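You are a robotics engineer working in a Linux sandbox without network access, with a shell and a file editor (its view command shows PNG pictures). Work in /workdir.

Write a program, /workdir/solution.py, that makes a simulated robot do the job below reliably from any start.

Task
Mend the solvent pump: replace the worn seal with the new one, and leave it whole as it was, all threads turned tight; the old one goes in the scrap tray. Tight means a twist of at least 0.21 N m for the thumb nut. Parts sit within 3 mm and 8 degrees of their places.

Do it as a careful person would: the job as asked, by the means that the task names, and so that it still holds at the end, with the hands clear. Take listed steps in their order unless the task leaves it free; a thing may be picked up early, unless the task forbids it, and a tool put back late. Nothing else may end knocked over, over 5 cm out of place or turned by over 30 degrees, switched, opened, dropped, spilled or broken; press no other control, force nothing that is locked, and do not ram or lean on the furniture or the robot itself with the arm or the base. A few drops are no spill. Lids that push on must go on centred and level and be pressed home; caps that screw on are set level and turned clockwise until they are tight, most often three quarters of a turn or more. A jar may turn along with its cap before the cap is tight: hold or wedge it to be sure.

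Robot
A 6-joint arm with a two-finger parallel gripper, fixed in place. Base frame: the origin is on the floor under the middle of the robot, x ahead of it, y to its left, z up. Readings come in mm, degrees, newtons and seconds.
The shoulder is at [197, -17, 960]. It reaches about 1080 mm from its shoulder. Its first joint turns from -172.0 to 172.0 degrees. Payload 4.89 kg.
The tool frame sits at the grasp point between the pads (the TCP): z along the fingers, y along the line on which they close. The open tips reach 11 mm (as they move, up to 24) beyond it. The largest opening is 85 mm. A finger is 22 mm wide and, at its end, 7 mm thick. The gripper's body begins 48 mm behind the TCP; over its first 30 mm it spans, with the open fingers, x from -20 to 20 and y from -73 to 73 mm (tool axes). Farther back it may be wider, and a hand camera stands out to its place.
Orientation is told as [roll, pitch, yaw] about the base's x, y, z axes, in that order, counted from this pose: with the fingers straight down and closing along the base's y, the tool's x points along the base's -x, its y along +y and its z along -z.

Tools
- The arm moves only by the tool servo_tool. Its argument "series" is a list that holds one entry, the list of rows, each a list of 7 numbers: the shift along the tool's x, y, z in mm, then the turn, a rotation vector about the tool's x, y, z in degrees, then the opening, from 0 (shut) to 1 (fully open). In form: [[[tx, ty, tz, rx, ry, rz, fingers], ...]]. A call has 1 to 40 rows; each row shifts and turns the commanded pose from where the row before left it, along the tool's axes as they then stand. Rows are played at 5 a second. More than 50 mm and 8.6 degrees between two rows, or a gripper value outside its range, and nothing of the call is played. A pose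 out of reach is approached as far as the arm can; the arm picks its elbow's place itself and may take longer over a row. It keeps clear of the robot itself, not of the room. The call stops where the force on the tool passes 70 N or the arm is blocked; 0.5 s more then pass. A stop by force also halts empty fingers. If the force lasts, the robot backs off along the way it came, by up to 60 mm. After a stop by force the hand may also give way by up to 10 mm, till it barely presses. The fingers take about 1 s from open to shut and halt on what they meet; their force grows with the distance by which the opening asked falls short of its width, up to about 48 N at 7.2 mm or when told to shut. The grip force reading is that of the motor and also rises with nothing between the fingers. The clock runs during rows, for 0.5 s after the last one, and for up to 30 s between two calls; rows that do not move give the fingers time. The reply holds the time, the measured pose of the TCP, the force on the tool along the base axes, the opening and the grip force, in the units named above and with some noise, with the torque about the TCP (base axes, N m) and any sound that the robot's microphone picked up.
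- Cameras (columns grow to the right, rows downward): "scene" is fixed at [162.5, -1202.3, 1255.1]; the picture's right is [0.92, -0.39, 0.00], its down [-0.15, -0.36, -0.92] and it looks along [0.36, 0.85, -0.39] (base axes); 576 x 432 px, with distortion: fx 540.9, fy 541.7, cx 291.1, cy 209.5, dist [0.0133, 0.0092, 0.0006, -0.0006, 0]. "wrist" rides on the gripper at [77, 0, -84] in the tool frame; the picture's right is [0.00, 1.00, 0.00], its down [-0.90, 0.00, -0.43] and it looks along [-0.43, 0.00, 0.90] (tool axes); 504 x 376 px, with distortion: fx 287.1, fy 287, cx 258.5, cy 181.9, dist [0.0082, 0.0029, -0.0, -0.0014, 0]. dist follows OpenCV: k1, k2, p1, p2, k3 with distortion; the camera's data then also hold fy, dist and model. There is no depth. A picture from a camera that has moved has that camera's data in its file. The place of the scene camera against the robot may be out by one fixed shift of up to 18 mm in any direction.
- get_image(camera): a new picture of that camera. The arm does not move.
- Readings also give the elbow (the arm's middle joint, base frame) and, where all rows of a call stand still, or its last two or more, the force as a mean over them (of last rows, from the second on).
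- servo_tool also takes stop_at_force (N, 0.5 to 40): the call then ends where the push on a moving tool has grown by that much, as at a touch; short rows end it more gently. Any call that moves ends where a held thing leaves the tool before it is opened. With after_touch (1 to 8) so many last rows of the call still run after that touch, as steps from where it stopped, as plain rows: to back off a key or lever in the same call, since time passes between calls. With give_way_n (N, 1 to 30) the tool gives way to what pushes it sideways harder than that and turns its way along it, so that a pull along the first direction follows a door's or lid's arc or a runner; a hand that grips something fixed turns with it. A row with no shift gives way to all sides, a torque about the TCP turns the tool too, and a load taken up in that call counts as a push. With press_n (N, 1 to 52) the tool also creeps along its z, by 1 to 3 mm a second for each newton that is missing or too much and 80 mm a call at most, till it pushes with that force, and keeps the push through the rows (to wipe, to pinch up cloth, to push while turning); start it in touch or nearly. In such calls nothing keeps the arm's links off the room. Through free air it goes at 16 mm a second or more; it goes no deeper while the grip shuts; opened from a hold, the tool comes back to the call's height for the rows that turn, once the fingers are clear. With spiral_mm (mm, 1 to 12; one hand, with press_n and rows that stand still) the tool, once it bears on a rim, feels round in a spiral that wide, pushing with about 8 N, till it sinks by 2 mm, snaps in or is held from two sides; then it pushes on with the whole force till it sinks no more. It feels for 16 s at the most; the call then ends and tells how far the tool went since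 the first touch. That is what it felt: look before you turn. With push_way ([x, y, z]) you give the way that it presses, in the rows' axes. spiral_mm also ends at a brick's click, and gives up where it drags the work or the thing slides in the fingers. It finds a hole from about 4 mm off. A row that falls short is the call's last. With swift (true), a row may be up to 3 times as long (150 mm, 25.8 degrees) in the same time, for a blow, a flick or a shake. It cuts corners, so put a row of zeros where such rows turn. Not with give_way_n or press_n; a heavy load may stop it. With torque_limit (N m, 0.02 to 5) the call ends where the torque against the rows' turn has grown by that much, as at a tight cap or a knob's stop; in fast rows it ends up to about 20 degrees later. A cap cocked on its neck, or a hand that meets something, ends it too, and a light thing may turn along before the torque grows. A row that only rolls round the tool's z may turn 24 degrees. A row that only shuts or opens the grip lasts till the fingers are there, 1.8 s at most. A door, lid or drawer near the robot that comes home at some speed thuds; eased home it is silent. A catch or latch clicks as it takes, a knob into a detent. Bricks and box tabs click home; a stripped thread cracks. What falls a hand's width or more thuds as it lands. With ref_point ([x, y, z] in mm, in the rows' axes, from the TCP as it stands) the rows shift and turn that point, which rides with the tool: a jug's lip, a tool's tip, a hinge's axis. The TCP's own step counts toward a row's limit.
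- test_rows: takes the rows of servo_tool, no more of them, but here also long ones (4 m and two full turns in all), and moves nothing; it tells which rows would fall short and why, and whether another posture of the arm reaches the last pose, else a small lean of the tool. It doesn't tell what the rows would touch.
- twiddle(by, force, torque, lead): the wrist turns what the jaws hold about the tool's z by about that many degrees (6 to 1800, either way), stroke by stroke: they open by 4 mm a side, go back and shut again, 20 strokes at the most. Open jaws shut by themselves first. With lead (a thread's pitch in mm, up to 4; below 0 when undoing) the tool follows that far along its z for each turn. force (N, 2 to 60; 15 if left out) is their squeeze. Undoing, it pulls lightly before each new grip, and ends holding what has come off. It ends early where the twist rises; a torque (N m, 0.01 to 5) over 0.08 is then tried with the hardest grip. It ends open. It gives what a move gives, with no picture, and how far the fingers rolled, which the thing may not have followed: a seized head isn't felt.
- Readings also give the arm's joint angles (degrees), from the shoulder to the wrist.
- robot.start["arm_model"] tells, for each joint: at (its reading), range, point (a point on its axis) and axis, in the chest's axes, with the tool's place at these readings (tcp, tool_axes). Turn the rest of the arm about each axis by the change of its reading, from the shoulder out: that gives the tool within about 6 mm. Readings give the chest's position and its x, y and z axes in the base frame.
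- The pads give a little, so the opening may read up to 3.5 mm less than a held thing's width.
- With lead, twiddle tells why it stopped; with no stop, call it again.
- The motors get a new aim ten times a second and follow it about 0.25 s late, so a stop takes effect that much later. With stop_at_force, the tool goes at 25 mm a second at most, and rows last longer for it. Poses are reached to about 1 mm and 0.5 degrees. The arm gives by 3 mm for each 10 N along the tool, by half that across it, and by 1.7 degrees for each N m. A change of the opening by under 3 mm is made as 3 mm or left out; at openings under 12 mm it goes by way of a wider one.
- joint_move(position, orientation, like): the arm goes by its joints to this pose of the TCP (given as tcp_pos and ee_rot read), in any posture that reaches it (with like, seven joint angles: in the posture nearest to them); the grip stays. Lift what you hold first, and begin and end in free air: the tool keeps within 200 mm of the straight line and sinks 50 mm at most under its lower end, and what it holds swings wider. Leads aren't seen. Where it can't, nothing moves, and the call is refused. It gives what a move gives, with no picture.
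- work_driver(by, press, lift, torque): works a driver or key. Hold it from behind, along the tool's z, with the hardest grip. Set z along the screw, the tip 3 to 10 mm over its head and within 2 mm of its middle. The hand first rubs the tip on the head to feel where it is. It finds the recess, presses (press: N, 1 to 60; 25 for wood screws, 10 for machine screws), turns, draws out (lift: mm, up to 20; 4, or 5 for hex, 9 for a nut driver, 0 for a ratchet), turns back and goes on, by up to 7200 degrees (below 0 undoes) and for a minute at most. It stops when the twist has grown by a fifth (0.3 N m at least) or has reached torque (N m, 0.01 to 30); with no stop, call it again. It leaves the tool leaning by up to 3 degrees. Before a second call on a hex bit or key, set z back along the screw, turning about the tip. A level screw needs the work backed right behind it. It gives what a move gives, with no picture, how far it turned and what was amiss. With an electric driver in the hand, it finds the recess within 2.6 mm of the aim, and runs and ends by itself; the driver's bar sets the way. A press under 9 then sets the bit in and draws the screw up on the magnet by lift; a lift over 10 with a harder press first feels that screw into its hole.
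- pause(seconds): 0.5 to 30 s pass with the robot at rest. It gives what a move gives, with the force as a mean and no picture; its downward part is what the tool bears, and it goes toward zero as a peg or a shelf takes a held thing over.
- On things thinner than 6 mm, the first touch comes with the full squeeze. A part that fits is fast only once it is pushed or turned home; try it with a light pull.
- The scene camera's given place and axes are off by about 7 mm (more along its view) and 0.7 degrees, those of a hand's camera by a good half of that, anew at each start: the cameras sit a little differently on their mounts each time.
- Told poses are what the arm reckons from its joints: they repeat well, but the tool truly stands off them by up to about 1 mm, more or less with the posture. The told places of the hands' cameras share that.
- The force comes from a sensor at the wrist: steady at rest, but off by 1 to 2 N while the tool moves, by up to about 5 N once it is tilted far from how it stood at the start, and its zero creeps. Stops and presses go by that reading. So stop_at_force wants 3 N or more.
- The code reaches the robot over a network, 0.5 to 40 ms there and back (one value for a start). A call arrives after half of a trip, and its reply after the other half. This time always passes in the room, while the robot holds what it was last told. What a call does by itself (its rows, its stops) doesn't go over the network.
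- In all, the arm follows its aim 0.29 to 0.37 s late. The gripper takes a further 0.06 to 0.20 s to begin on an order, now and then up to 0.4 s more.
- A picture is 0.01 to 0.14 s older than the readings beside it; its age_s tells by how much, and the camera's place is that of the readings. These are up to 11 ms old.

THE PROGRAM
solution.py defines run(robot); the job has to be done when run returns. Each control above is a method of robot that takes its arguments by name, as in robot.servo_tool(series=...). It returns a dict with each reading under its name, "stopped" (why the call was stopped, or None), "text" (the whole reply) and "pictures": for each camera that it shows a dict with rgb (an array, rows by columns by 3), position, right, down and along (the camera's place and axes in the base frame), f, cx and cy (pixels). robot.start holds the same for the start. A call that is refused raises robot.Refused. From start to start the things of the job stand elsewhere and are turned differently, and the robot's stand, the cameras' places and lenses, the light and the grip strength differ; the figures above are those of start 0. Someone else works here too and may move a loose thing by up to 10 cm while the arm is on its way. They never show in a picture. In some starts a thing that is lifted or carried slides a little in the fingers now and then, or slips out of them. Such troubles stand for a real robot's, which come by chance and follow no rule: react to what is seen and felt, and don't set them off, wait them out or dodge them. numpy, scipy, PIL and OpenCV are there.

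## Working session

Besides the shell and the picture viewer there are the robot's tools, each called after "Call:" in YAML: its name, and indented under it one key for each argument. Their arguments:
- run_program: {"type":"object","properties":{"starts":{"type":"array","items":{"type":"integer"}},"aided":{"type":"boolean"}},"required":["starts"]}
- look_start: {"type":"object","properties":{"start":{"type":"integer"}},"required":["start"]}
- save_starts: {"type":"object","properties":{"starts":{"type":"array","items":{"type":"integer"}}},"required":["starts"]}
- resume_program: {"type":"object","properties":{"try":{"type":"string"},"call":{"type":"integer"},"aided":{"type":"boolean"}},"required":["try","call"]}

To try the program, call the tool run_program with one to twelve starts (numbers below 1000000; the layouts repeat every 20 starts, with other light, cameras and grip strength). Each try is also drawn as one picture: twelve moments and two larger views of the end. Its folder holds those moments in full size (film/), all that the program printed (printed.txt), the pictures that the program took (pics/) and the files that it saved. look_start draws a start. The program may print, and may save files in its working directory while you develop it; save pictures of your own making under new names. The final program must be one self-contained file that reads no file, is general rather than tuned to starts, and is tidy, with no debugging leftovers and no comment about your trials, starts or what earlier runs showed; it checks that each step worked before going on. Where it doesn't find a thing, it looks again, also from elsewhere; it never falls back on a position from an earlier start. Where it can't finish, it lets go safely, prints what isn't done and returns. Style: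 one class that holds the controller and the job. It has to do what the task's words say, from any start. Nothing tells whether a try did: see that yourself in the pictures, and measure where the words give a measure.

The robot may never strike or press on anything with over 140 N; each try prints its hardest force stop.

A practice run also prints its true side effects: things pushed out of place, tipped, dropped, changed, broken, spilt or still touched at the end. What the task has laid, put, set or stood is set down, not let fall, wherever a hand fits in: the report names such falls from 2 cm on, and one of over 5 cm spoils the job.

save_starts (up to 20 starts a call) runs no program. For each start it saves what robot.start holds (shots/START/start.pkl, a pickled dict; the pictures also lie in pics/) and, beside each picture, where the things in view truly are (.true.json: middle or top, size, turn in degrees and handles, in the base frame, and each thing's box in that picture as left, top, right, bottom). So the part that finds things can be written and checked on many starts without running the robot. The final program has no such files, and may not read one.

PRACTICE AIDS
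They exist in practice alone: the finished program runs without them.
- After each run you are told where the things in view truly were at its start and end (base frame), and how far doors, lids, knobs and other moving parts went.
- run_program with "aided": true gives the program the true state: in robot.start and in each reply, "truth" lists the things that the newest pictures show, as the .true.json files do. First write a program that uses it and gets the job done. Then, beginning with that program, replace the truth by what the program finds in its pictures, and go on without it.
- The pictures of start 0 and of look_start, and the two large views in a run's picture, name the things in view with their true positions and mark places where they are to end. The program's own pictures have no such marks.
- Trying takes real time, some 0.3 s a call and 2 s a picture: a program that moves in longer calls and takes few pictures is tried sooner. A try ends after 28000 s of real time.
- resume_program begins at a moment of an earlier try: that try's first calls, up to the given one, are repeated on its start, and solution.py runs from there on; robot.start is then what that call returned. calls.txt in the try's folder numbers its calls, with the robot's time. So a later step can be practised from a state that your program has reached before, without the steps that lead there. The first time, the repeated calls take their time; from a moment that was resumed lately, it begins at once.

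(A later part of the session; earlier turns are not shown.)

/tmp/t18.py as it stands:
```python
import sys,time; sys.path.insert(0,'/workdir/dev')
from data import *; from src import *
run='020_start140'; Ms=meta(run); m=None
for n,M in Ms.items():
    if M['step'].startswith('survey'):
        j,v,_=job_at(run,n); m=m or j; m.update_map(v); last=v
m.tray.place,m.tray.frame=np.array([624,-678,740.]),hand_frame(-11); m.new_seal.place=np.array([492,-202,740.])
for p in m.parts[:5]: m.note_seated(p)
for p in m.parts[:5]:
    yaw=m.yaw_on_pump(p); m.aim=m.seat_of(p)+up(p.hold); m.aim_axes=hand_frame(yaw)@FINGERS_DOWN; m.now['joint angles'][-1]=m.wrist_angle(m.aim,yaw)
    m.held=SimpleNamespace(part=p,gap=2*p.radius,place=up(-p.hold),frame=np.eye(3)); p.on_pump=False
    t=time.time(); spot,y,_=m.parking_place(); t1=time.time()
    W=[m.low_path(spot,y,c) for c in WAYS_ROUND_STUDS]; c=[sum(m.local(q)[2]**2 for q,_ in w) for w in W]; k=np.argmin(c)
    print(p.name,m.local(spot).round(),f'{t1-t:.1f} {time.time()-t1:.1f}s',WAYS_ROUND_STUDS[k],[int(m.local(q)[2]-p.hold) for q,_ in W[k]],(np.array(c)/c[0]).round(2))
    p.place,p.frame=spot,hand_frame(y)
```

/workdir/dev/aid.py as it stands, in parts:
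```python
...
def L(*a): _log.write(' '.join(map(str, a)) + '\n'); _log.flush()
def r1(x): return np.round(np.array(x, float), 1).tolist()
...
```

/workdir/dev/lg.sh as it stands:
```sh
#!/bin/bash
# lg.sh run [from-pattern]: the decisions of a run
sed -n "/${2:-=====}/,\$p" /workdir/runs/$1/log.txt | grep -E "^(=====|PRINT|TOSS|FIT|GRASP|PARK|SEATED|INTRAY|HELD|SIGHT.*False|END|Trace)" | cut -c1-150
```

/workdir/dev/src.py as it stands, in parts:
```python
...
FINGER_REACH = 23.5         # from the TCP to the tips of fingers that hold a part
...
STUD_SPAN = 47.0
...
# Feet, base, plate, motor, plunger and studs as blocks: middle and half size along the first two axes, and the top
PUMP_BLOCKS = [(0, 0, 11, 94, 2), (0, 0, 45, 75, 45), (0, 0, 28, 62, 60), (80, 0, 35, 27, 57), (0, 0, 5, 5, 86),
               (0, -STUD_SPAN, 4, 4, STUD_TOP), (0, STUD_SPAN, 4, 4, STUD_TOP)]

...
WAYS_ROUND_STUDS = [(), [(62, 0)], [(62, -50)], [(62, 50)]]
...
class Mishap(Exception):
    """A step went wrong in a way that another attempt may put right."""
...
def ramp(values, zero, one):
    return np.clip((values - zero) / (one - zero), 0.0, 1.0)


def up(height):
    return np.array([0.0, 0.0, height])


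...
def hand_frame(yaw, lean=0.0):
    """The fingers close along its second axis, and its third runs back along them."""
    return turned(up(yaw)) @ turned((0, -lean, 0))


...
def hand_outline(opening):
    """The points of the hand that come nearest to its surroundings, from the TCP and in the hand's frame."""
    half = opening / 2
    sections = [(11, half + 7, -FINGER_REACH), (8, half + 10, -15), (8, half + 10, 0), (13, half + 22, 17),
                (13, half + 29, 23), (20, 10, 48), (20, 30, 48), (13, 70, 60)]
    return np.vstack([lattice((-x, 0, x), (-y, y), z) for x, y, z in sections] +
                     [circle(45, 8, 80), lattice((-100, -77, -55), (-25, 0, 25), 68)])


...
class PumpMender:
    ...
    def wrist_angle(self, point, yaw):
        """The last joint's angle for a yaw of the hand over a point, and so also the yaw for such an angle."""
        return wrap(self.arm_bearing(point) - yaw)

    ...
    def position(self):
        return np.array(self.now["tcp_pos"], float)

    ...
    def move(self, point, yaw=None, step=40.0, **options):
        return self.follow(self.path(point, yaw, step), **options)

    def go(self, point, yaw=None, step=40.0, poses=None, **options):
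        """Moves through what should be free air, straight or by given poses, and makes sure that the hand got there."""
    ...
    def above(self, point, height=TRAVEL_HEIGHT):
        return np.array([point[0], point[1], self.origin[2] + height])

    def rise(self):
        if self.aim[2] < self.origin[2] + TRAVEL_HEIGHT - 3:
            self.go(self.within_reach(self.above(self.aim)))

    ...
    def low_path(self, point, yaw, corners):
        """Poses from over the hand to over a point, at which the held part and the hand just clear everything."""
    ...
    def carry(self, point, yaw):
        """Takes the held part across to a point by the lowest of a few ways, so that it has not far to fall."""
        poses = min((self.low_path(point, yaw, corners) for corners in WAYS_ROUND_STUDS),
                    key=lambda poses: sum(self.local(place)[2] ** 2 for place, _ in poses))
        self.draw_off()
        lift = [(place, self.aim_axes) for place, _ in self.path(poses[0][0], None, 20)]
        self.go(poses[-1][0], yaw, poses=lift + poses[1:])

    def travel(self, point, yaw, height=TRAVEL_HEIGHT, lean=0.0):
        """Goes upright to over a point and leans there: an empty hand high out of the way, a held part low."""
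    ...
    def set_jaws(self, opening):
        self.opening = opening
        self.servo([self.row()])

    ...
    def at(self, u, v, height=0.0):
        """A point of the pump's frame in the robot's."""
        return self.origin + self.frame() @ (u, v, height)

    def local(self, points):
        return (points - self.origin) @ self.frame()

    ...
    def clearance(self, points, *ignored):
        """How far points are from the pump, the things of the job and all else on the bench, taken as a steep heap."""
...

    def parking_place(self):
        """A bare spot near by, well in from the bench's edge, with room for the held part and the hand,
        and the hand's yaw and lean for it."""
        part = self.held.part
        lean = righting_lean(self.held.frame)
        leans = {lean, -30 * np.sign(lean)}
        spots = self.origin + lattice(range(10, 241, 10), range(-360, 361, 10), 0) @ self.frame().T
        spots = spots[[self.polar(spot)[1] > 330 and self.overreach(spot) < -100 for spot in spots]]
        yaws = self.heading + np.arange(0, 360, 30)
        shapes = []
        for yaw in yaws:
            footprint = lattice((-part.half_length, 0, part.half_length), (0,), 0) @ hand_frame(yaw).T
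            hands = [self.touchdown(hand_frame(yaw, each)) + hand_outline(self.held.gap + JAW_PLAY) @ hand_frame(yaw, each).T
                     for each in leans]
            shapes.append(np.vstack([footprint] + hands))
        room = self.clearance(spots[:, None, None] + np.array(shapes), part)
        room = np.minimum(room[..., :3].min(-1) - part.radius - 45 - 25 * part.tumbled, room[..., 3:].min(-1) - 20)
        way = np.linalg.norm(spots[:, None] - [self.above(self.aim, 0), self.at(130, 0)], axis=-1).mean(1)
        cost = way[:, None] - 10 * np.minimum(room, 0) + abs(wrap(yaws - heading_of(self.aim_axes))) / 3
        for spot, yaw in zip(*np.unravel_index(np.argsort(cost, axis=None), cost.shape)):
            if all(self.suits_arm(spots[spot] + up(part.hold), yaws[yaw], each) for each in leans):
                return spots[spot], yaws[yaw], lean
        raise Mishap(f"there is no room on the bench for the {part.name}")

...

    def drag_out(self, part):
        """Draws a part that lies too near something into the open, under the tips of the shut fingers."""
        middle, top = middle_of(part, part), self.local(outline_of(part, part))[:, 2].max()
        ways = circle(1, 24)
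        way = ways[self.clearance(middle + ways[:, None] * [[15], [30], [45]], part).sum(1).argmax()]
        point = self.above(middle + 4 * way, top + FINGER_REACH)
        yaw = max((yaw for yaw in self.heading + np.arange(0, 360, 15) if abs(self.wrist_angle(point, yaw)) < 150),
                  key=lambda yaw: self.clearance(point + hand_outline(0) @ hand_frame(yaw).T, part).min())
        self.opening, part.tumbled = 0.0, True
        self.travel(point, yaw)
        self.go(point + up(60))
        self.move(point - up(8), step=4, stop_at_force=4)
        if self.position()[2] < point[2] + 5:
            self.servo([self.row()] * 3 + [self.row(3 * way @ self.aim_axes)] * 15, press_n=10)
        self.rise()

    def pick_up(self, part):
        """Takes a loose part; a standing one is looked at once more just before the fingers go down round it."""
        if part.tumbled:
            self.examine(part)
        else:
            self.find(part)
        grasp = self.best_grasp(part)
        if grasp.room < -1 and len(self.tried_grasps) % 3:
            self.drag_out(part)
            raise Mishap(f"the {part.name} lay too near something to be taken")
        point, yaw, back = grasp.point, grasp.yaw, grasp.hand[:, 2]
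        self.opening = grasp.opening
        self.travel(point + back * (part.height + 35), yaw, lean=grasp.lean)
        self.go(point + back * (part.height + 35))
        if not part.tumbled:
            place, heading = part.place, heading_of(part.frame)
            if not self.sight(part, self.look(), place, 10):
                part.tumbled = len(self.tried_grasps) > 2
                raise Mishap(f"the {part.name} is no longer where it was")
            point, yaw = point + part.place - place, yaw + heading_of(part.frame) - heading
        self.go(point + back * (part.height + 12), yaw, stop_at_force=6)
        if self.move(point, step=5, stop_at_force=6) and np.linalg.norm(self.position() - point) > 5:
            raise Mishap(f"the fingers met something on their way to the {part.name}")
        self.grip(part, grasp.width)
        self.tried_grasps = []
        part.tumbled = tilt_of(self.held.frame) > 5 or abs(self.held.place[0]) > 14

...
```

```bash
cd /workdir; cut -c1-3 /tmp/rw.txt | sort | uniq -c; grep "^BAD" /tmp/rw.txt | grep -v "z-7" | cut -c1-110; grep "^neg" /tmp/rw.txt | grep -E "m0\.(4[2-9]|[5-9])" | cut -c1-110; python3 /tmp/t18.py
```

```text
      1 
     19 BAD
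     36 neg
    131 ok 
      1 rea
      1 sys
      1 use
BAD 21.300:266 ump head wide z21  t90  16s | 
BAD 21.300:272 ump head wide z21  t90  16s | f s0.46 m0.32 e26  t88  | f s0.36 m0.36 e12  t93 
BAD 21.302:197 ump head wide z31  t0   18s | f s0.17 m0.31 e197 t92 
BAD 21.302:203 ump head wide z31  t0   16s | 
BAD 21.303:261 lamp bar wide z35  t152 1s | 
BAD 21.303:267 lamp bar wide z35  t152 1s | 
BAD 21.303:279 lamp bar wide z35  t152 1s | 
BAD 21.304:185 lamp bar wide z6   t0   1s | 
BAD 21.309:443 humb nut wide z7   t180 1s | 
BAD 19.202:224 ump head wide z22  t127 16s | f s0.29 m0.34 e222 t18  | f s0.28 m0.32 e214 t1  
BAD 19.205:191 new seal wide z6   t180 1s | 
BAD 19.205:434 ump head wide z102 t23  14s | 
BAD 19.205:440 ump head wide z102 t23  16s | 
BAD 19.205:446 ump head wide z102 t23  17s | 
BAD 19.205:452 ump head wide z102 t23  15s | 
neg 21.306:256 orn seal wide  2s | R s0.78 m0.94 e999 t0   | f s0.77 m0.98 e999 t0  
neg 21.306:292 orn seal wide  2s | R s0.73 m0.95 e999 t0   | f s0.73 m0.99 e999 t1  
neg 19.205:298 new seal wide  4s | R s0.49 m0.98 e999 t180 | R s0.49 m0.98 e999 t180
neg 19.211:83 humb nut wide  2s | f s0.54 m0.43 e999 t86  | f s0.41 m0.42 e999 t93 
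neg 19.211:110 humb nut wide  2s | f s0.55 m0.48 e999 t83  | f s0.48 m0.43 e999 t95 
neg 19.211:232 humb nut wide  2s | f s0.46 m0.49 e999 t91  | f s0.60 m0.37 e999 t89 
right thumb nut [  80. -140.    0.] 0.4 0.1s [(62, -50)] [147, 147, 147, 132, 107, 82, 57, 57, 32, 29, 29] [1.   1.31 0.97 1.82]
left thumb nut [ 80. 140.   0.] 0.2 0.1s [(62, 50)] [147, 147, 147, 132, 107, 82, 57, 57, 32, 29, 29] [1.   1.31 1.82 0.97]
clamp bar [ 60. 250.   0.] 0.2 0.1s [(62, 50)] [148, 148, 148, 148, 143, 133, 108, 83, 73, 73, 48, 29, 29, 29, 29, 29, 29, 29, 29] [1.   0.91 1.22 0.84]
pump head [  10. -160.    0.] 0.2 0.2s [(62, -50)] [144, 144, 144, 144, 134, 109, 89, 89, 89, 74, 59, 39, 39, 39] [1.   1.   0.92 1.67]
worn seal [110.  80.   0.] 0.3 0.1s [(62, 0)] [98, 98, 98, 98, 73, 73, 73, 73, 73, 48, 29] [1.   0.76 1.35 1.  ]
```

```bash
cd /workdir; python3 - <<'E'
s=open('dev/src.py').read()
def rep(a,b,n=1):
    global s
    assert s.count(a)==n,(a,s.count(a))
    s=s.replace(a,b)
rep('''        """Takes the held part across to a point by the lowest of a few ways, so that it has not far to fall."""
        poses = min((self.low_path(point, yaw, corners) for corners in WAYS_ROUND_STUDS),
                    key=lambda poses: sum(self.local(place)[2] ** 2 for place, _ in poses))
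''','''        """Takes the held part across to a point by a way that is low and keeps in from the bench's edge."""
        def risk(poses):
            u, _, height = self.local(np.array([place for place, _ in poses])).T
            return ((height - self.held.part.hold) ** 2 * (1 + 2 * ramp(u, 60, 0))).sum()

        poses = min((self.low_path(point, yaw, corners) for corners in WAYS_ROUND_STUDS), key=risk)
''')
open('dev/src.py','w').write(s)
s=open('dev/aid.py').read()
rep("    def parking_place(self):","    def drag_out(self, part):\n        L('DRAG', part.name, r1(self.local(part.place))); super().drag_out(part)\n    def parking_place(self):")
open('dev/aid.py','w').write(s)
E
sed -i 's/|HELD|/|HELD|DRAG|/' dev/lg.sh
cat > dev/lab4.py <<'E'

class Lab(Dev):
    """Practice only: lets parts go just over the corner between base and motor, to exercise getting them out."""
    rng = None; dropped = None
    def take(self, part):
        if self.rng is None:
            self.rng = np.random.default_rng(int(self.robot.start['pictures']['wrist']['rgb'].astype(int).sum())); self.dropped = set()
        super().take(part)
        if part.name not in self.dropped and part is not self.bar and part is not self.worn_seal:
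            self.dropped.add(part.name); r = part.radius; side = part.side or self.rng.choice([-1, 1])
            p = self.at(45 + r + self.rng.uniform(2, 10), side * (27 + r + self.rng.uniform(2, 8)))
            yaw = self.heading + (45 if side > 0 else -45)
            self.travel(p, yaw)
            self.move(self.above(p, part.hold + 5), step=4, stop_at_force=4)
            held, self.held = self.held, None
            self.set_jaws(held.gap + 7)
            part.on_pump, part.tumbled, part.place = False, True, self.above(self.position(), 0)
            L('TOSS', part.name, r1(self.local(self.position())))
            raise Mishap('let go for practice')
    def put_on(self, part):
        if part is self.head: raise SystemExit
        super().put_on(part)
    def mend(self):
        try: super().mend()
        except SystemExit: pass
Dev = Lab
E
cat dev/src.py dev/aid.py dev/lab4.py > solution.py; python3 -c "import solution"; rm -f log.txt meta.jsonl fits.jsonl
```

```text
(no output)
```

Call:
run_program:
  starts: [320,321,323,324,327,330]
  aided: true

```text
start 320: the program ran to its end; ended at 713 s after 304 calls; force stops 0; side effects: none; picture: runs/022_start320/film.png
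truly, at the start (base frame, mm): new seal middle [492.0, -202.0, 746.0], turned -154.0 degrees; pump head middle [515.0, -400.0, 831.0], turned -90.0 degrees; clamp bar middle [515.0, -400.0, 846.0], turned -90.0 degrees; thumb nut middle [515.0, -353.0, 860.0], turned -90.0 degrees; thumb nut middle [515.0, -447.0, 860.0], turned -90.0 degrees; scrap top [624.0, -678.0, 744.0], turned -101.0 degrees
truly, at the end (base frame, mm): new seal middle [515.0, -400.0, 806.0], turned 126.0 degrees; pump head middle [527.0, -591.0, 771.0], turned 46.0 degrees; clamp bar middle [575.0, -169.0, 746.0], turned -90.0 degrees; thumb nut middle [625.0, -279.0, 747.0], turned 1.0 degrees; thumb nut middle [596.0, -539.0, 747.0], turned 156.0 degrees; worn seal middle [624.0, -677.0, 750.0], turned -50.0 degrees; scrap top [624.0, -678.0, 744.0], turned -101.0 degrees; pump leaflet middle [771.0, -374.0, 873.0], turned -95.0 degrees; scrap tray middle [624.0, -678.0, 752.0], turned -101.0 degrees
Setback: let go for practice.
Setback: let go for practice.
Setback: the left thumb nut lay too near something to be taken.
Setback: let go for practice.
Setback: let go for practice.

start 321: the program ran to its end; ended at 1100 s after 489 calls; force stops 0; side effects: none; picture: runs/022_start321/film.png
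truly, at the start (base frame, mm): new seal middle [614.0, -217.0, 746.0], turned 68.0 degrees; pump head middle [515.0, -350.0, 831.0], turned -90.0 degrees; clamp bar middle [515.0, -350.0, 846.0], turned -90.0 degrees; thumb nut middle [515.0, -303.0, 860.0], turned -90.0 degrees; thumb nut middle [515.0, -397.0, 860.0], turned -90.0 degrees; scrap top [593.0, -647.0, 744.0], turned -94.0 degrees
truly, at the end (base frame, mm): new seal middle [580.0, -315.0, 751.0], turned 175.0 degrees; pump head middle [605.0, -280.0, 771.0], turned 57.0 degrees; clamp bar middle [595.0, -121.0, 746.0], turned -30.0 degrees; thumb nut middle [535.0, -190.0, 747.0], turned -12.0 degrees; thumb nut middle [594.0, -491.0, 747.0], turned -125.0 degrees; worn seal middle [593.0, -647.0, 750.0], turned 0.0 degrees; scrap top [593.0, -647.0, 744.0], turned -94.0 degrees; pump leaflet middle [788.0, -312.0, 873.0], turned -99.0 degrees
Setback: let go for practice.
Setback: the right thumb nut lay too near something to be taken.
Setback: let go for practice.
Setback: the left thumb nut lay too near something to be taken.
Setback: let go for practice.
Setback: let go for practice.
Setback: the new seal lay too near something to be taken.
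Setback: the new seal lay too near something to be taken.
Setback: the hand met something on its way.
Setback: the new seal lay too near something to be taken.
Setback: the new seal lay too near something to be taken.
Setback: the hand met something on its way.
Setback: the new seal lay too near something to be taken.
Not done: put on the new seal; put on the pump head; put on the clamp bar; put on the right thumb nut; put on the left thumb nut; tighten the right thumb nut; tighten the left thumb nut.

start 323: the program ran to its end; ended at 944 s after 415 calls; force stops 0; side effects: none; picture: runs/022_start323/film.png
truly, at the start (base frame, mm): new seal middle [204.0, 779.0, 746.0], turned 86.0 degrees; pump head middle [187.0, 682.0, 831.0], turned -45.0 degrees; clamp bar middle [187.0, 682.0, 846.0], turned -45.0 degrees; thumb nut middle [154.0, 716.0, 860.0], turned -45.0 degrees; thumb nut middle [221.0, 649.0, 860.0], turned -45.0 degrees; scrap top [374.0, 507.0, 744.0], turned -67.0 degrees
truly, at the end (base frame, mm): new seal middle [187.0, 683.0, 806.0], turned -88.0 degrees; pump head middle [344.0, 627.0, 771.0], turned 164.0 degrees; clamp bar middle [82.0, 802.0, 746.0], turned 45.0 degrees; thumb nut middle [475.0, 582.0, 754.0], turned -133.0 degrees; thumb nut middle [336.0, 704.0, 747.0], turned -101.0 degrees; worn seal middle [373.0, 507.0, 750.0], turned -135.0 degrees; scrap top [374.0, 507.0, 744.0], turned -67.0 degrees; scrap tray middle [374.0, 507.0, 752.0], turned -67.0 degrees; pump leaflet middle [472.0, 902.0, 873.0], turned -64.0 degrees
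Setback: let go for practice.
Setback: the right thumb nut lay too near something to be taken.
Setback: let go for practice.
Setback: the left thumb nut lay too near something to be taken.
Setback: the left thumb nut lay too near something to be taken.
Setback: let go for practice.
Setback: let go for practice.
Setback: the new seal lay too near something to be taken.

start 324: the program ran to its end; ended at 1284 s after 550 calls; force stops 0; side effects: none; picture: runs/022_start324/film.png
truly, at the start (base frame, mm): new seal middle [688.0, -153.0, 746.0], turned 163.0 degrees; pump head middle [615.0, -250.0, 831.0], turned -90.0 degrees; clamp bar middle [615.0, -250.0, 846.0], turned -90.0 degrees; thumb nut middle [615.0, -203.0, 860.0], turned -90.0 degrees; thumb nut middle [615.0, -297.0, 860.0], turned -90.0 degrees; scrap top [617.0, -485.0, 744.0], turned -115.0 degrees
truly, at the end (base frame, mm): new seal middle [674.0, -297.0, 746.0], turned -148.0 degrees; pump head middle [715.0, -72.0, 771.0], turned -57.0 degrees; clamp bar middle [814.0, -271.0, 746.0], turned -90.0 degrees; thumb nut middle [765.0, -161.0, 747.0], turned 48.0 degrees; thumb nut middle [724.0, -342.0, 747.0], turned -97.0 degrees; worn seal middle [616.0, -485.0, 750.0], turned 0.0 degrees; scrap tray middle [617.0, -485.0, 752.0], turned -115.0 degrees; pump leaflet middle [983.0, -377.0, 873.0], turned -89.0 degrees
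Setback: let go for practice.
Setback: the right thumb nut lay too near something to be taken.
Setback: let go for practice.
Setback: the left thumb nut lay too near something to be taken.
Setback: let go for practice.
Setback: the fingers met something on their way to the pump head.
Setback: the pump head lay too near something to be taken.
Setback: let go for practice.
Setback: the new seal lay too near something to be taken.
Setback: the new seal lay too near something to be taken.
Setback: the hand met something on its way.
Setback: the new seal lay too near something to be taken.
Setback: the new seal lay too near something to be taken.
Setback: the hand met something on its way.
Setback: the new seal lay too near something to be taken.
Not done: put on the new seal; put on the pump head; put on the clamp bar; put on the right thumb nut; put on the left thumb nut; tighten the right thumb nut; tighten the left thumb nut.

start 327: the program ran to its end; ended at 1222 s after 523 calls; force stops 0; side effects: none; picture: runs/022_start327/film.png
truly, at the start (base frame, mm): new seal middle [771.0, -245.0, 746.0], turned 120.0 degrees; pump head middle [615.0, -300.0, 831.0], turned -90.0 degrees; clamp bar middle [615.0, -300.0, 846.0], turned -90.0 degrees; thumb nut middle [615.0, -253.0, 860.0], turned -90.0 degrees; thumb nut middle [615.0, -347.0, 860.0], turned -90.0 degrees; scrap top [767.0, -477.0, 744.0], turned -103.0 degrees
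truly, at the end (base frame, mm): new seal middle [674.0, -347.0, 746.0], turned 172.0 degrees; pump head middle [626.0, -489.0, 771.0], turned -22.0 degrees; clamp bar middle [645.0, -119.0, 746.0], turned -150.0 degrees; thumb nut middle [725.0, -170.0, 747.0], turned 3.0 degrees; thumb nut middle [795.0, -320.0, 747.0], turned -79.0 degrees; worn seal middle [768.0, -477.0, 750.0], turned 0.0 degrees; scrap top [767.0, -477.0, 744.0], turned -103.0 degrees; scrap tray middle [767.0, -477.0, 752.0], turned -103.0 degrees; pump leaflet middle [963.0, -339.0, 873.0], turned -84.0 degrees
Setback: let go for practice.
Setback: the right thumb nut lay too near something to be taken.
Setback: let go for practice.
Setback: the left thumb nut lay too near something to be taken.
Setback: let go for practice.
Setback: the fingers met something on their way to the pump head.
Setback: let go for practice.
Setback: the new seal lay too near something to be taken.
Setback: the new seal lay too near something to be taken.
Setback: the hand met something on its way.
Setback: the new seal lay too near something to be taken.
Setback: the new seal lay too near something to be taken.
Setback: the hand fell short of its aim.
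Setback: the new seal lay too near something to be taken.
Not done: put on the new seal; put on the pump head; put on the clamp bar; put on the right thumb nut; put on the left thumb nut; tighten the right thumb nut; tighten the left thumb nut.

start 330: the program ran to its end; ended at 912 s after 392 calls; force stops 1, the hardest at 70 N; side effects: none; picture: runs/022_start330/film.png
truly, at the start (base frame, mm): new seal middle [657.0, -81.0, 746.0], turned -84.0 degrees; pump head middle [565.0, -300.0, 831.0], turned -90.0 degrees; clamp bar middle [565.0, -300.0, 846.0], turned -90.0 degrees; thumb nut middle [565.0, -253.0, 860.0], turned -90.0 degrees; thumb nut middle [565.0, -347.0, 860.0], turned -90.0 degrees; scrap top [583.0, -542.0, 744.0], turned -102.0 degrees; scrap tray middle [583.0, -542.0, 752.0], turned -102.0 degrees
truly, at the end (base frame, mm): new seal middle [565.0, -300.0, 806.0], turned -52.0 degrees; pump head middle [744.0, -110.0, 771.0], turned 47.0 degrees; clamp bar middle [586.0, -91.0, 746.0], turned -90.0 degrees; thumb nut middle [676.0, -210.0, 747.0], turned 1.0 degrees; thumb nut middle [675.0, -389.0, 747.0], turned -100.0 degrees; worn seal middle [583.0, -543.0, 750.0], turned 0.0 degrees; scrap top [583.0, -542.0, 744.0], turned -102.0 degrees; scrap tray middle [583.0, -542.0, 752.0], turned -102.0 degrees; pump leaflet middle [879.0, -377.0, 873.0], turned -86.0 degrees
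Setback: let go for practice.
Setback: the hand met something on its way.
Setback: the right thumb nut lay too near something to be taken.
Setback: let go for practice.
Setback: the left thumb nut lay too near something to be taken.
Setback: let go for practice.
Setback: let go for practice.
Setback: the new seal lay too near something to be taken.
```

```bash
cd /workdir; for s in 321 324; do echo "#### $s"; dev/lg.sh 022_start$s | grep -v -E "reach 220|^SEATED|practice" | cut -c1-125 | head -48; done
```

```text
#### 321
===== measure_pump 
===== survey 
===== take_off right thumb nut
TOSS right thumb nut [63.5, -45.6, 70.2]
FIT right thumb nut reach 40 ('R', [62.1, -46.5, 0.0], 'tilt', 0, 'match', 0.88) true tilt 0 err 0.7
GRASP right thumb nut off [10.0, 0.0, 17.0] yaw -73 lean 0 w 27.4 cost 19.4 room -8.2
DRAG right thumb nut [62.1, -46.5, 0.0]
PRINT Setback: the right thumb nut lay too near something to be taken.
FIT right thumb nut reach 40 ('R', [91.6, -76.9, -0.0], 'tilt', 0, 'match', 0.97) true tilt 0 err 0.7
GRASP right thumb nut off [0.0, 0.0, 17.0] yaw 292 lean 0 w 27.4 cost 2.3 room 5.8
PARK right thumb nut [80.0, -140.0, 0.0] 270 0
===== take_off left thumb nut
TOSS left thumb nut [64.9, 45.2, 73.0]
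FIT left thumb nut reach 40 ('R', [65.1, 45.5, 0.0], 'tilt', 0, 'match', 0.87) true tilt 0 err 0.6
GRASP left thumb nut off [-10.0, -0.0, 17.0] yaw -115 lean 0 w 27.4 cost 20.8 room -3.8
DRAG left thumb nut [65.1, 45.5, 0.0]
PRINT Setback: the left thumb nut lay too near something to be taken.
FIT left thumb nut reach 40 ('R', [95.1, 74.9, 0.0], 'tilt', 0, 'match', 0.97) true tilt 0 err 0.7
GRASP left thumb nut off [-0.0, 0.0, 17.0] yaw -122 lean 0 w 27.4 cost 4.1 room 11.6
PARK left thumb nut [20.0, 160.0, 0.0] 240 0
===== take_off clamp bar
PARK clamp bar [80.0, 230.0, 0.0] 330 0
===== take_off pump head
TOSS pump head [74.1, 52.2, 68.9]
FIT pump head reach 40 ('R', [73.5, 73.6, 0.0], 'tilt', 0, 'match', 0.83) true tilt 0 err 0.5
GRASP pump head off [-0.0, -0.0, 20.0] yaw 59 lean 0 w 44.0 cost 1.7 room 6.1
PARK pump head [90.0, 70.0, 0.0] 60 0
===== scrap worn seal
INTRAY True
===== put_on new seal
GRASP new seal off [0.0, 0.0, 20.0] yaw -90 lean 0 w 24.0 cost 0.0 room 12.4
TOSS new seal [66.7, 46.5, 69.6]
FIT new seal reach 40 ('R', [65.1, 29.4, 12.0], 'tilt', 90, 'match', 0.6) true tilt 90 err 1.3
GRASP new seal off [-5.0, -0.0, 20.0] yaw -98 lean 0 w 24.0 cost 70.7 room -5.0
DRAG new seal [65.1, 29.4, 12.0]
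PRINT Setback: the new seal lay too near something to be taken.
FIT new seal reach 40 ('R', [64.9, 29.6, 12.0], 'tilt', 90, 'match', 0.62) true tilt 90 err 1.3
GRASP new seal off [5.0, 0.0, 20.0] yaw 83 lean 0 w 24.0 cost 83.3 room -5.0
DRAG new seal [64.9, 29.6, 12.0]
PRINT Setback: the new seal lay too near something to be taken.
FIT new seal reach 40 ('R', [64.9, 29.4, 12.0], 'tilt', 90, 'match', 0.6) true tilt 90 err 1.3
GRASP new seal off [-5.0, 0.0, 20.0] yaw -98 lean 0 w 24.0 cost 70.8 room -5.0
PRINT Setback: the hand met something on its way.
FIT new seal reach 40 ('R', [65.1, 29.4, 12.0], 'tilt', 90, 'match', 0.58) true tilt 90 err 1.3
GRASP new seal off [5.0, 0.0, 20.0] yaw 83 lean 0 w 24.0 cost 83.3 room -5.0
DRAG new seal [65.1, 29.4, 12.0]
PRINT Setback: the new seal lay too near something to be taken.
FIT new seal reach 40 ('R', [65.0, 29.6, 12.0], 'tilt', 90, 'match', 0.61) true tilt 90 err 1.3
#### 324
===== measure_pump 
===== survey 
===== take_off right thumb nut
TOSS right thumb nut [67.6, -48.7, 69.0]
FIT right thumb nut reach 40 ('R', [68.9, -47.2, 0.0], 'tilt', 0, 'match', 0.93) true tilt 0 err 1.4
GRASP right thumb nut off [10.0, 0.0, 17.0] yaw 290 lean 0 w 27.4 cost 19.3 room -1.8
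DRAG right thumb nut [68.9, -47.2, 0.0]
PRINT Setback: the right thumb nut lay too near something to be taken.
FIT right thumb nut reach 40 ('R', [98.4, -75.9, 0.0], 'tilt', 0, 'match', 0.97) true tilt 0 err 1.1
GRASP right thumb nut off [0.0, -0.0, 17.0] yaw -239 lean 0 w 27.4 cost 4.0 room 11.8
PARK right thumb nut [110.0, -90.0, 0.0] 120 0
===== take_off left thumb nut
TOSS left thumb nut [64.6, 43.3, 74.4]
FIT left thumb nut reach 40 ('f', [56.2, 51.8, 3.0], 'tilt', 19, 'match', 0.76) true tilt 27 err 0.3
GRASP left thumb nut off [-0.0, 0.0, 17.0] yaw 9 lean 0 w 27.4 cost 8.9 room -10.5
DRAG left thumb nut [56.2, 51.8, 3.0]
PRINT Setback: the left thumb nut lay too near something to be taken.
FIT left thumb nut reach 40 ('R', [100.9, 63.3, 0.0], 'tilt', 0, 'match', 0.96) true tilt 0 err 0.8
GRASP left thumb nut off [0.0, 0.0, 17.0] yaw 89 lean 0 w 27.4 cost 3.0 room 5.9
PARK left thumb nut [150.0, 90.0, 0.0] 90 0
===== take_off clamp bar
PARK clamp bar [200.0, -20.0, 0.0] 270 0
===== take_off pump head
TOSS pump head [72.3, -53.4, 68.1]
FIT pump head reach 40 ('R', [71.0, -52.5, 0.0], 'tilt', 0, 'match', 0.84) true tilt 0 err 1.3
GRASP pump head off [10.0, -0.0, 20.0] yaw -46 lean 0 w 44.0 cost 18.3 room 0.0
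PRINT Setback: the fingers met something on their way to the pump head.
FIT pump head reach 40 ('R', [71.1, -52.6, 0.0], 'tilt', 0, 'match', 0.83) true tilt 0 err 1.2
GRASP pump head off [-10.0, 0.0, 20.0] yaw 124 lean 0 w 43.9 cost 17.3 room -1.4
DRAG pump head [71.1, -52.6, 0.0]
PRINT Setback: the pump head lay too near something to be taken.
FIT pump head reach 40 ('R', [114.5, -53.1, 0.0], 'tilt', 0, 'match', 0.71) true tilt 0 err 0.9
GRASP pump head off [-0.0, -0.0, 20.0] yaw -79 lean 0 w 44.0 cost 1.3 room 13.7
PARK pump head [100.0, 180.0, 0.0] 270 0
===== scrap worn seal
INTRAY True
===== put_on new seal
GRASP new seal off [0.0, 0.0, 20.0] yaw -100 lean 0 w 24.0 cost 0.3 room 13.7
TOSS new seal [60.4, -46.8, 70.0]
FIT new seal reach 40 ('R', [58.8, -46.2, 0.0], 'tilt', 0, 'match', 0.56) true tilt 0 err 1.5
GRASP new seal off [0.0, 0.0, 20.0] yaw -152 lean 0 w 24.0 cost 9.1 room -7.8
DRAG new seal [58.8, -46.2, 0.0]
PRINT Setback: the new seal lay too near something to be taken.
FIT new seal reach 40 ('R', [59.0, -46.2, 0.0], 'tilt', 0, 'match', 0.57) true tilt 0 err 1.3
GRASP new seal off [0.0, -0.0, 20.0] yaw 30 lean 0 w 24.0 cost 11.0 room -6.9
DRAG new seal [59.0, -46.2, 0.0]
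PRINT Setback: the new seal lay too near something to be taken.
FIT new seal reach 40 ('R', [59.0, -46.1, 0.0], 'tilt', 0, 'match', 0.57) true tilt 0 err 1.4
```

```bash
cd /workdir; grep -A9 "^DRAG new seal" runs/022_start324/log.txt | grep -v PIC| cut -c1-200 | head -20; echo; grep -B7 -A2 "hand met something" runs/022_start330/log.txt | cut -c1-250; echo; grep -B5 -A1 -E "hand met something|fell short" runs/022_start327/log.txt | grep -v PIC | cut -c1-220
```

```text
DRAG new seal [58.8, -46.2, 0.0]
#382 servo 4  t 915.1 [691.7, -282.9, 934.1] [0.3, 0.1, -151.8] j6 116.5 F [0.8, -0.4, -0.3] Tz -0.05 gap 0.0 27.7 
#383 servo 32  t 922.2 [676.4, -297.7, 934.4] [0.1, 0.2, 89.6] j6 -126.6 F [1.0, -0.4, 0.5] Tz -0.02 gap 0.0 35.6 
#384 servo 4  t 923.6 [676.6, -297.7, 834.5] [0.1, 0.2, 89.5] j6 -126.5 F [1.0, -0.3, 1.0] Tz -0.03 gap 0.0 35.8 
#385 servo 19 {'stop_at_force': 4} t 926.2 [678.0, -297.8, 805.4] [0.4, 0.2, 89.5] j6 -126.4 F [5.4, -0.6, -1.8] Tz -0.01 gap 0.0 35.6 stopped in row 10: the force on the tool changed by as much as wa
#386 servo 5  t 927.9 [675.3, -298.1, 935.6] [-0.2, 0.1, 89.6] j6 -126.7 F [0.8, -0.1, -0.1] Tz -0.02 gap 0.0 36.1 
#387 servo 2  t 929.0 [676.7, -297.8, 935.5] [-0.2, 0.1, 89.6] j6 -126.6 F [0.8, -0.2, 0.4] Tz 0.0 gap 0.0 36.5 
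PRINT Setback: the new seal lay too near something to be taken.
#388 servo 13  t 932.2 [583.9, -251.0, 934.5] [-0.2, -0.5, 0.2] j6 -39.2 F [1.0, -0.7, 1.2] Tz -0.02 gap 84.7 0.1 
--
DRAG new seal [59.0, -46.2, 0.0]
#410 servo 4  t 978.1 [692.7, -283.5, 935.4] [0.1, 0.3, -151.6] j6 116.2 F [1.0, 0.0, -0.2] Tz -0.03 gap 0.0 22.2 
#411 servo 32  t 985.2 [676.6, -297.8, 934.7] [-0.3, -0.3, 89.8] j6 -127.0 F [1.5, -0.1, 0.6] Tz -0.02 gap 0.0 26.0 
#412 servo 4  t 986.6 [677.5, -297.7, 834.9] [-0.3, -0.3, 89.8] j6 -126.9 F [1.1, -0.1, 1.2] Tz 0.01 gap 0.0 26.0 
#413 servo 19 {'stop_at_force': 4} t 989.0 [678.0, -297.4, 810.3] [-0.1, -0.3, 89.8] j6 -126.9 F [1.9, 0.1, 0.3] Tz -0.02 gap 0.0 25.7 stopped in row 9: the force on the tool changed by as much as was
#414 servo 5  t 990.6 [676.1, -297.2, 935.0] [-0.4, 0.0, 89.8] j6 -126.9 F [1.4, -0.3, 0.8] Tz -0.03 gap 0.0 26.1 
PRINT Setback: the new seal lay too near something to be taken.
#415 servo 13  t 993.9 [583.8, -249.9, 934.4] [-0.3, -0.3, 0.1] j6 -38.9 F [2.0, -0.4, 0.5] Tz -0.04 gap 85.1 0.2 
#417 servo 13  t 997.2 [613.9, -219.7, 934.0] [0.5, -0.2, -90.0] j6 55.3 F [1.2, -1.3, 0.7] Tz -0.01 gap 85.1 0.0 
--

#75 PIC new_seal[657, -81, 746]y-84t0 pump_head[565, -300, 831]y-90t0 clamp_bar[565, -300, 846]y-90t0 thumb_nut[565, -253, 860]y-90t0 thumb_nut[633, -349, 747]y-100t0 scrap_tray[583, -542, 752]y-102t0
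FIT right thumb nut reach 40 ('R', [68.0, -49.4, 0.0], 'tilt', 0, 'match', 0.94) true tilt 0 err 0.9
GRASP right thumb nut off [-10.0, -0.0, 17.0] yaw -244 lean 0 w 27.4 cost 20.9 room -1.0
#76 servo 4  t 172.6 [655.8, -339.9, 934.7] [-0.5, -0.1, -157.6] j6 116.6 F [0.3, -0.7, -0.8] Tz 0.0 gap 35.2 0.0 
#77 servo 36  t 180.5 [637.6, -358.2, 934.8] [0.2, -0.2, 116.2] j6 -159.3 F [0.4, 0.1, 0.0] Tz 0.0 gap 35.2 0.1 
#78 servo 4  t 181.9 [638.1, -357.3, 816.8] [0.2, -0.2, 116.1] j6 -159.2 F [0.4, -0.3, 0.3] Tz 0.01 gap 35.2 0.1 
#79 servo 2 {'stop_at_force': 6} t 183.6 [638.0, -357.3, 802.7] [0.3, -0.2, 116.1] j6 -159.2 F [-0.1, -1.0, 1.4] Tz 0.02 gap 35.2 0.4 stopped in row 2: the force on the tool changed by as much as was asked; the commanded pose now lies on the ro
PRINT Setback: the hand met something on its way.
#80 servo 5  t 185.2 [637.5, -357.0, 935.3] [0.1, 0.0, 116.1] j6 -159.2 F [0.5, -0.9, 0.0] Tz -0.01 gap 35.2 0.1 
#81 servo 16  t 189.1 [604.7, -301.2, 1080.4] [0.3, -0.2, -0.1] j6 -41.4 F [-0.1, -0.2, -0.6] Tz -0.01 gap 85.2 0.0 

GRASP new seal off [10.0, -0.0, 20.0] yaw -65 lean 0 w 24.0 cost 17.8 room -7.4
#409 servo 4  t 955.3 [695.1, -335.7, 935.4] [0.1, 0.0, -155.1] j6 116.5 F [-0.2, 0.7, -0.2] Tz -0.01 gap 30.7 0.1 
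#410 servo 13  t 958.5 [678.6, -354.5, 935.3] [0.3, 0.1, -65.3] j6 24.5 F [-0.3, 0.8, 0.5] Tz -0.02 gap 30.7 0.1 
#411 servo 5  t 960.2 [678.8, -354.3, 812.7] [0.3, 0.1, -65.3] j6 24.6 F [-0.4, 0.7, 0.7] Tz 0.0 gap 30.7 0.0 
#412 servo 2 {'stop_at_force': 6} t 961.3 [678.6, -354.1, 809.3] [0.2, 0.2, -65.4] j6 24.6 F [0.3, 0.0, 1.4] Tz 0.0 gap 30.7 0.2 stopped in row 1: the force on the tool changed by as much as was asked; the commanded pose
PRINT Setback: the hand met something on its way.
#413 servo 5  t 963.0 [678.6, -354.2, 934.5] [0.1, -0.1, -65.0] j6 24.4 F [-0.4, 0.5, -0.1] Tz -0.02 gap 30.7 0.1 
--
#490 servo 4  t 1144.8 [693.8, -335.6, 935.4] [0.2, 0.2, -155.0] j6 116.4 F [-0.5, 0.6, 0.2] Tz -0.02 gap 31.1 0.1 
#491 servo 28  t 1151.1 [679.6, -336.9, 935.4] [-0.1, -0.4, 55.2] j6 -94.8 F [-0.3, 0.5, 0.2] Tz -0.01 gap 31.1 0.1 
#492 servo 5  t 1152.8 [680.5, -337.5, 817.7] [-0.2, -0.2, 55.1] j6 -94.7 F [-1.0, 0.1, 9.4] Tz 0.01 gap 31.1 0.9 
#493 servo 2  t 1153.8 [680.6, -337.5, 817.6] [-0.1, -0.3, 55.2] j6 -94.7 F [-2.0, -0.2, 13.5] Tz 0.05 gap 31.4 1.5 
#494 servo 2  t 1154.9 [680.6, -337.5, 817.5] [-0.1, -0.3, 55.2] j6 -94.7 F [-2.1, -0.4, 13.9] Tz 0.04 gap 31.4 1.7 
PRINT Setback: the hand fell short of its aim.
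#495 servo 5  t 1156.6 [679.6, -336.8, 933.3] [-0.2, -0.1, 55.1] j6 -94.7 F [-0.1, 0.8, 0.4] Tz -0.01 gap 31.1 0.1 
```

```bash
cd /workdir; grep -n "stopped" runs/022_start330/log.txt | grep -v "as much as was asked" | grep -v "torque" | cut -c1-300; n=$(grep -n "stopped" runs/022_start330/log.txt | grep -v "as much as was asked" | grep -v torque | head -1 | cut -d: -f1); sed -n "$((n-7)),$((n+3))p" runs/022_start330/log.txt | grep -v PIC | cut -c1-230; dev/lg.sh 022_start323 | grep -A12 "take_off right" | cut -c1-130
```

```text
427:#354 servo 18 {'press_n': 10} t 824.7 [636.8, -355.3, 765.3] [1.0, 0.0, 104.9] j6 -147.6 F [0.1, -1.0, 1.1] Tz -0.01 gap 0.0 0.1 stopped in row 8: the force on the tool passed its limit at 70 N (the readings are from after the stop); the c
466:#387 servo 3 {'press_n': 8, 'spiral_mm': 4} t 904.1 [564.0, -299.6, 825.1] [0.9, -0.5, -89.4] j6 45.4 F [-1.02, -0.63, 5.28] Tz 0.0 gap 22.8 16.2 stopped in row 3: it sank and bears again, or is held from two sides; the commanded pose is now the measured o stopped in row 3: it sank and bears aga
FIT new seal reach 40 ('R', [70.8, -43.3, 0.0], 'tilt', 0, 'match', 0.57) true tilt 0 err 0.4
GRASP new seal off [5.0, -0.0, 20.0] yaw -86 lean 0 w 24.0 cost 12.1 room -2.1
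DRAG new seal [70.8, -43.3, 0.0]
#350 servo 4  t 809.1 [657.1, -333.4, 935.8] [0.1, 0.1, -157.2] j6 116.7 F [-0.4, -0.8, -0.8] Tz 0.0 gap 0.0 24.7 
#351 servo 34  t 816.6 [636.1, -347.4, 935.2] [0.2, -0.1, 105.3] j6 -147.8 F [0.2, -1.0, -0.8] Tz -0.01 gap 0.0 31.5 
#352 servo 4  t 818.1 [635.9, -346.9, 835.5] [0.2, -0.1, 105.2] j6 -147.7 F [-0.8, -1.0, -0.1] Tz 0.02 gap 0.0 32.3 
#353 servo 19 {'stop_at_force': 4} t 822.6 [635.9, -346.4, 767.1] [0.2, -0.1, 105.2] j6 -147.7 F [-0.1, -0.8, 0.2] Tz 0.02 gap 0.0 31.8 
#354 servo 18 {'press_n': 10} t 824.7 [636.8, -355.3, 765.3] [1.0, 0.0, 104.9] j6 -147.6 F [0.1, -1.0, 1.1] Tz -0.01 gap 0.0 0.1 stopped in row 8: the force on the tool passed its limit at 70 N (the readings are from after the sto
#355 servo 6  t 826.6 [635.6, -355.5, 935.2] [-0.4, 0.2, 105.0] j6 -148.2 F [-0.5, -0.6, 0.2] Tz 0.0 gap 0.0 0.0 
PRINT Setback: the new seal lay too near something to be taken.
#356 servo 15  t 830.3 [534.6, -300.5, 934.1] [-0.1, -0.3, 0.2] j6 -46.4 F [-0.3, -0.6, -0.7] Tz 0.02 gap 85.2 0.1 
===== take_off right thumb nut
TOSS right thumb nut [64.2, -49.2, 69.6]
PRINT Setback: let go for practice.
SEATED right thumb nut False
FIT right thumb nut reach 220 ('R', [64.6, -49.0, 0.0], 'tilt', 0, 'match', 0.84) true tilt 0 err 1.0
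FIT right thumb nut reach 40 ('R', [64.4, -48.6, 0.0], 'tilt', 0, 'match', 0.8) true tilt 0 err 0.9
GRASP right thumb nut off [-10.0, 0.0, 17.0] yaw 159 lean 0 w 27.4 cost 20.8 room -4.6
DRAG right thumb nut [64.4, -48.6, 0.0]
PRINT Setback: the right thumb nut lay too near something to be taken.
SEATED right thumb nut False
FIT right thumb nut reach 220 ('R', [95.3, -78.2, -0.0], 'tilt', 0, 'match', 0.99) true tilt 0 err 0.7
FIT right thumb nut reach 40 ('R', [95.3, -78.3, 0.0], 'tilt', 0, 'match', 0.98) true tilt 0 err 0.8
GRASP right thumb nut off [0.0, 0.0, 17.0] yaw -197 lean 0 w 27.4 cost 3.9 room 11.6
```

```bash
cd /workdir; grep -E "^#3(4[5-9]|5[0-9]|6[0-9]) PIC" runs/022_start330/log.txt | cut -c1-50; grep -A7 "^DRAG" runs/022_start323/log.txt | grep -E "DRAG|force|press" | cut -c1-170
```

```text
#345 PIC new_seal[636, -343, 746]y-50t0 pump_head[
#349 PIC new_seal[636, -343, 746]y-50t0 pump_head[
#357 PIC new_seal[665, -354, 746]y-50t0 pump_head[
#359 PIC new_seal[665, -354, 746]y-50t0 pump_head[
#362 PIC new_seal[665, -354, 746]y-50t0 pump_head[
#364 PIC new_seal[665, -354, 746]y-50t0 pump_head[
#366 PIC new_seal[665, -354, 746]y-50t0 pump_head[
#369 PIC new_seal[665, -354, 746]y-50t0 pump_head[
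DRAG right thumb nut [64.4, -48.6, 0.0]
#79 servo 19 {'stop_at_force': 4} t 180.6 [271.2, 693.8, 778.9] [0.0, -0.3, 164.8] j6 -102.4 F [0.4, 0.6, 1.4] Tz 0.01 gap 0.0 29.8 stopped in row 18: the force on the to
#80 servo 18 {'press_n': 10} t 184.9 [314.1, 695.1, 779.0] [-0.1, -0.5, 164.9] j6 -105.5 F [-5.0, 1.4, 10.2] Tz -0.02 gap 0.0 30.1 
DRAG left thumb nut [72.4, 46.4, 15.2]
#176 servo 19 {'stop_at_force': 4} t 404.6 [192.6, 767.9, 790.9] [0.0, 0.0, -149.8] j6 -139.9 F [0.4, 0.6, 1.9] Tz 0.02 gap 0.0 31.8 stopped in row 18: the force on the t
#177 servo 18 {'press_n': 10} t 408.8 [160.1, 799.5, 764.7] [0.0, 0.0, -149.8] j6 -136.9 F [-0.1, 0.2, 0.7] Tz 0.0 gap 0.0 32.7 
DRAG left thumb nut [66.6, 68.1, 15.0]
#206 servo 19 {'stop_at_force': 4} t 471.4 [182.5, 779.1, 779.1] [0.1, -0.2, -150.0] j6 -138.8 F [-0.3, -0.4, 1.2] Tz 0.01 gap 0.0 29.7 stopped in row 18: the force on th
#207 servo 18 {'press_n': 10} t 475.6 [145.4, 801.2, 778.9] [0.3, 0.2, -150.0] j6 -135.5 F [4.3, -2.9, 11.2] Tz -0.02 gap 0.0 29.4 
DRAG new seal [65.5, -39.5, 0.2]
#377 servo 19 {'stop_at_force': 4} t 855.2 [265.8, 699.0, 776.1] [0.0, 0.0, -44.8] j6 107.8 F [1.1, 0.6, 0.6] Tz 0.0 gap 0.0 30.1 stopped in row 18: the force on the tool
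#378 servo 18 {'press_n': 10} t 859.5 [308.7, 688.4, 775.8] [0.2, 0.2, -44.8] j6 104.3 F [-3.6, 1.2, 10.2] Tz 0.01 gap 0.0 29.4 
```

```bash
cd /workdir; python3 - <<'E'
s=open('dev/src.py').read()
def rep(a,b,n=1):
    global s
    assert s.count(a)==n,(a,s.count(a))
    s=s.replace(a,b)
rep('''    sections = [(11, half + 7, -FINGER_REACH), (8, half + 10, -15), (8, half + 10, 0), (13, half + 22, 17),
                (13, half + 29, 23), (20, 10, 48), (20, 30, 48), (13, 70, 60)]
''','''    sections = [(11, half + 7, -FINGER_REACH), (8, half + 10, -15), (8, half + 10, 0), (13, half + 20, 16),
                *np.linspace((13, half + 29, 23), (13, 70, 62), 4), (20, 6, 48), (20, 18, 48), (20, 30, 48)]
''')
rep('''PUMP_BLOCKS = [(0, 0, 11, 94, 2), (0, 0, 45, 75, 45), (0, 0, 28, 62, 60), (80, 0, 35, 27, 57), (0, 0, 5, 5, 86),
               (0, -STUD_SPAN''','''PUMP_BLOCKS = [(0, 0, 11, 94, 2), (0, 0, 45, 75, 45), (0, 0, 28, 62, 60), (80, 0, 35, 27, 48), (80, 0, 35, 20, 57),
               (0, 0, 5, 5, 86), (0, -STUD_SPAN''')
a=s.index('        point = self.above(middle + 4 * way'); b=s.index('    def pick_up')
s=s[:a]+'''        poses = [(self.above(middle + aside * way, top + FINGER_REACH), yaw)
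                 for aside in (2, 7) for yaw in range(0, 360, 15) if abs(self.wrist_angle(middle, yaw)) < 150]
        hands = np.array([point + hand_outline(0) @ hand_frame(yaw).T for point, yaw in poses])
        point, yaw = poses[self.clearance(hands, part).min(1).clip(max=4).argmax()]
        self.opening, part.tumbled = 0.0, True
        self.travel(point, yaw)
        self.go(point + up(75))
        if self.move(point - up(6), step=4, stop_at_force=4) and self.position()[2] < point[2] + 5:
            self.move(self.position() - up(3))
            self.move(self.aim + 45 * way, step=4, stop_at_force=20)
        self.rise()

'''+s[b:]
rep('''        self.travel(point + back * (part.height + 35), yaw, lean=grasp.lean)
        self.go(point + back * (part.height + 35))
''','''        self.travel(point + back * (part.height + 35), yaw, lean=grasp.lean)
        self.go(point + back * (part.height + 35), **({"stop_at_force": 6} if grasp.room < 3 else {}))
''')
open('dev/src.py','w').write(s)
E
sed -n '/def servo/,/def path/p' dev/src.py | head -18
```

```text
    def servo(self, rows, **options):
        """Plays rows and keeps track of the commanded pose and of the held part; tells whether it was stopped."""
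        self.now = self.robot.servo_tool(series=[rows], **options)
        stopped = self.now["stopped"] or ""
        for row in rows:
            self.aim, self.aim_axes = self.aim + self.aim_axes @ row[:3], self.aim_axes @ turned(row[3:6])
        give = 0.0 if stopped or "press_n" in options else 0.6 + np.abs(self.now["force"]) * (0.15, 0.15, 0.3)
        self.aim = self.position() + np.clip(self.aim - self.position(), -give, give)
        if stopped or np.linalg.norm(turn_of(self.aim_axes.T @ self.axes())) > 0.8:
            self.aim_axes = self.axes()
        if self.held and ("left the tool" in stopped or self.now["finger_gap"] < self.held.gap - 3):
            part, self.held = self.held.part, None
            part.on_pump, part.tumbled, part.place = False, True, self.above(self.position(), 0)
            raise Mishap(f"the {part.name} slipped out of the fingers")
        return bool(stopped)

    def path(self, point, yaw, step, corners=()):
```

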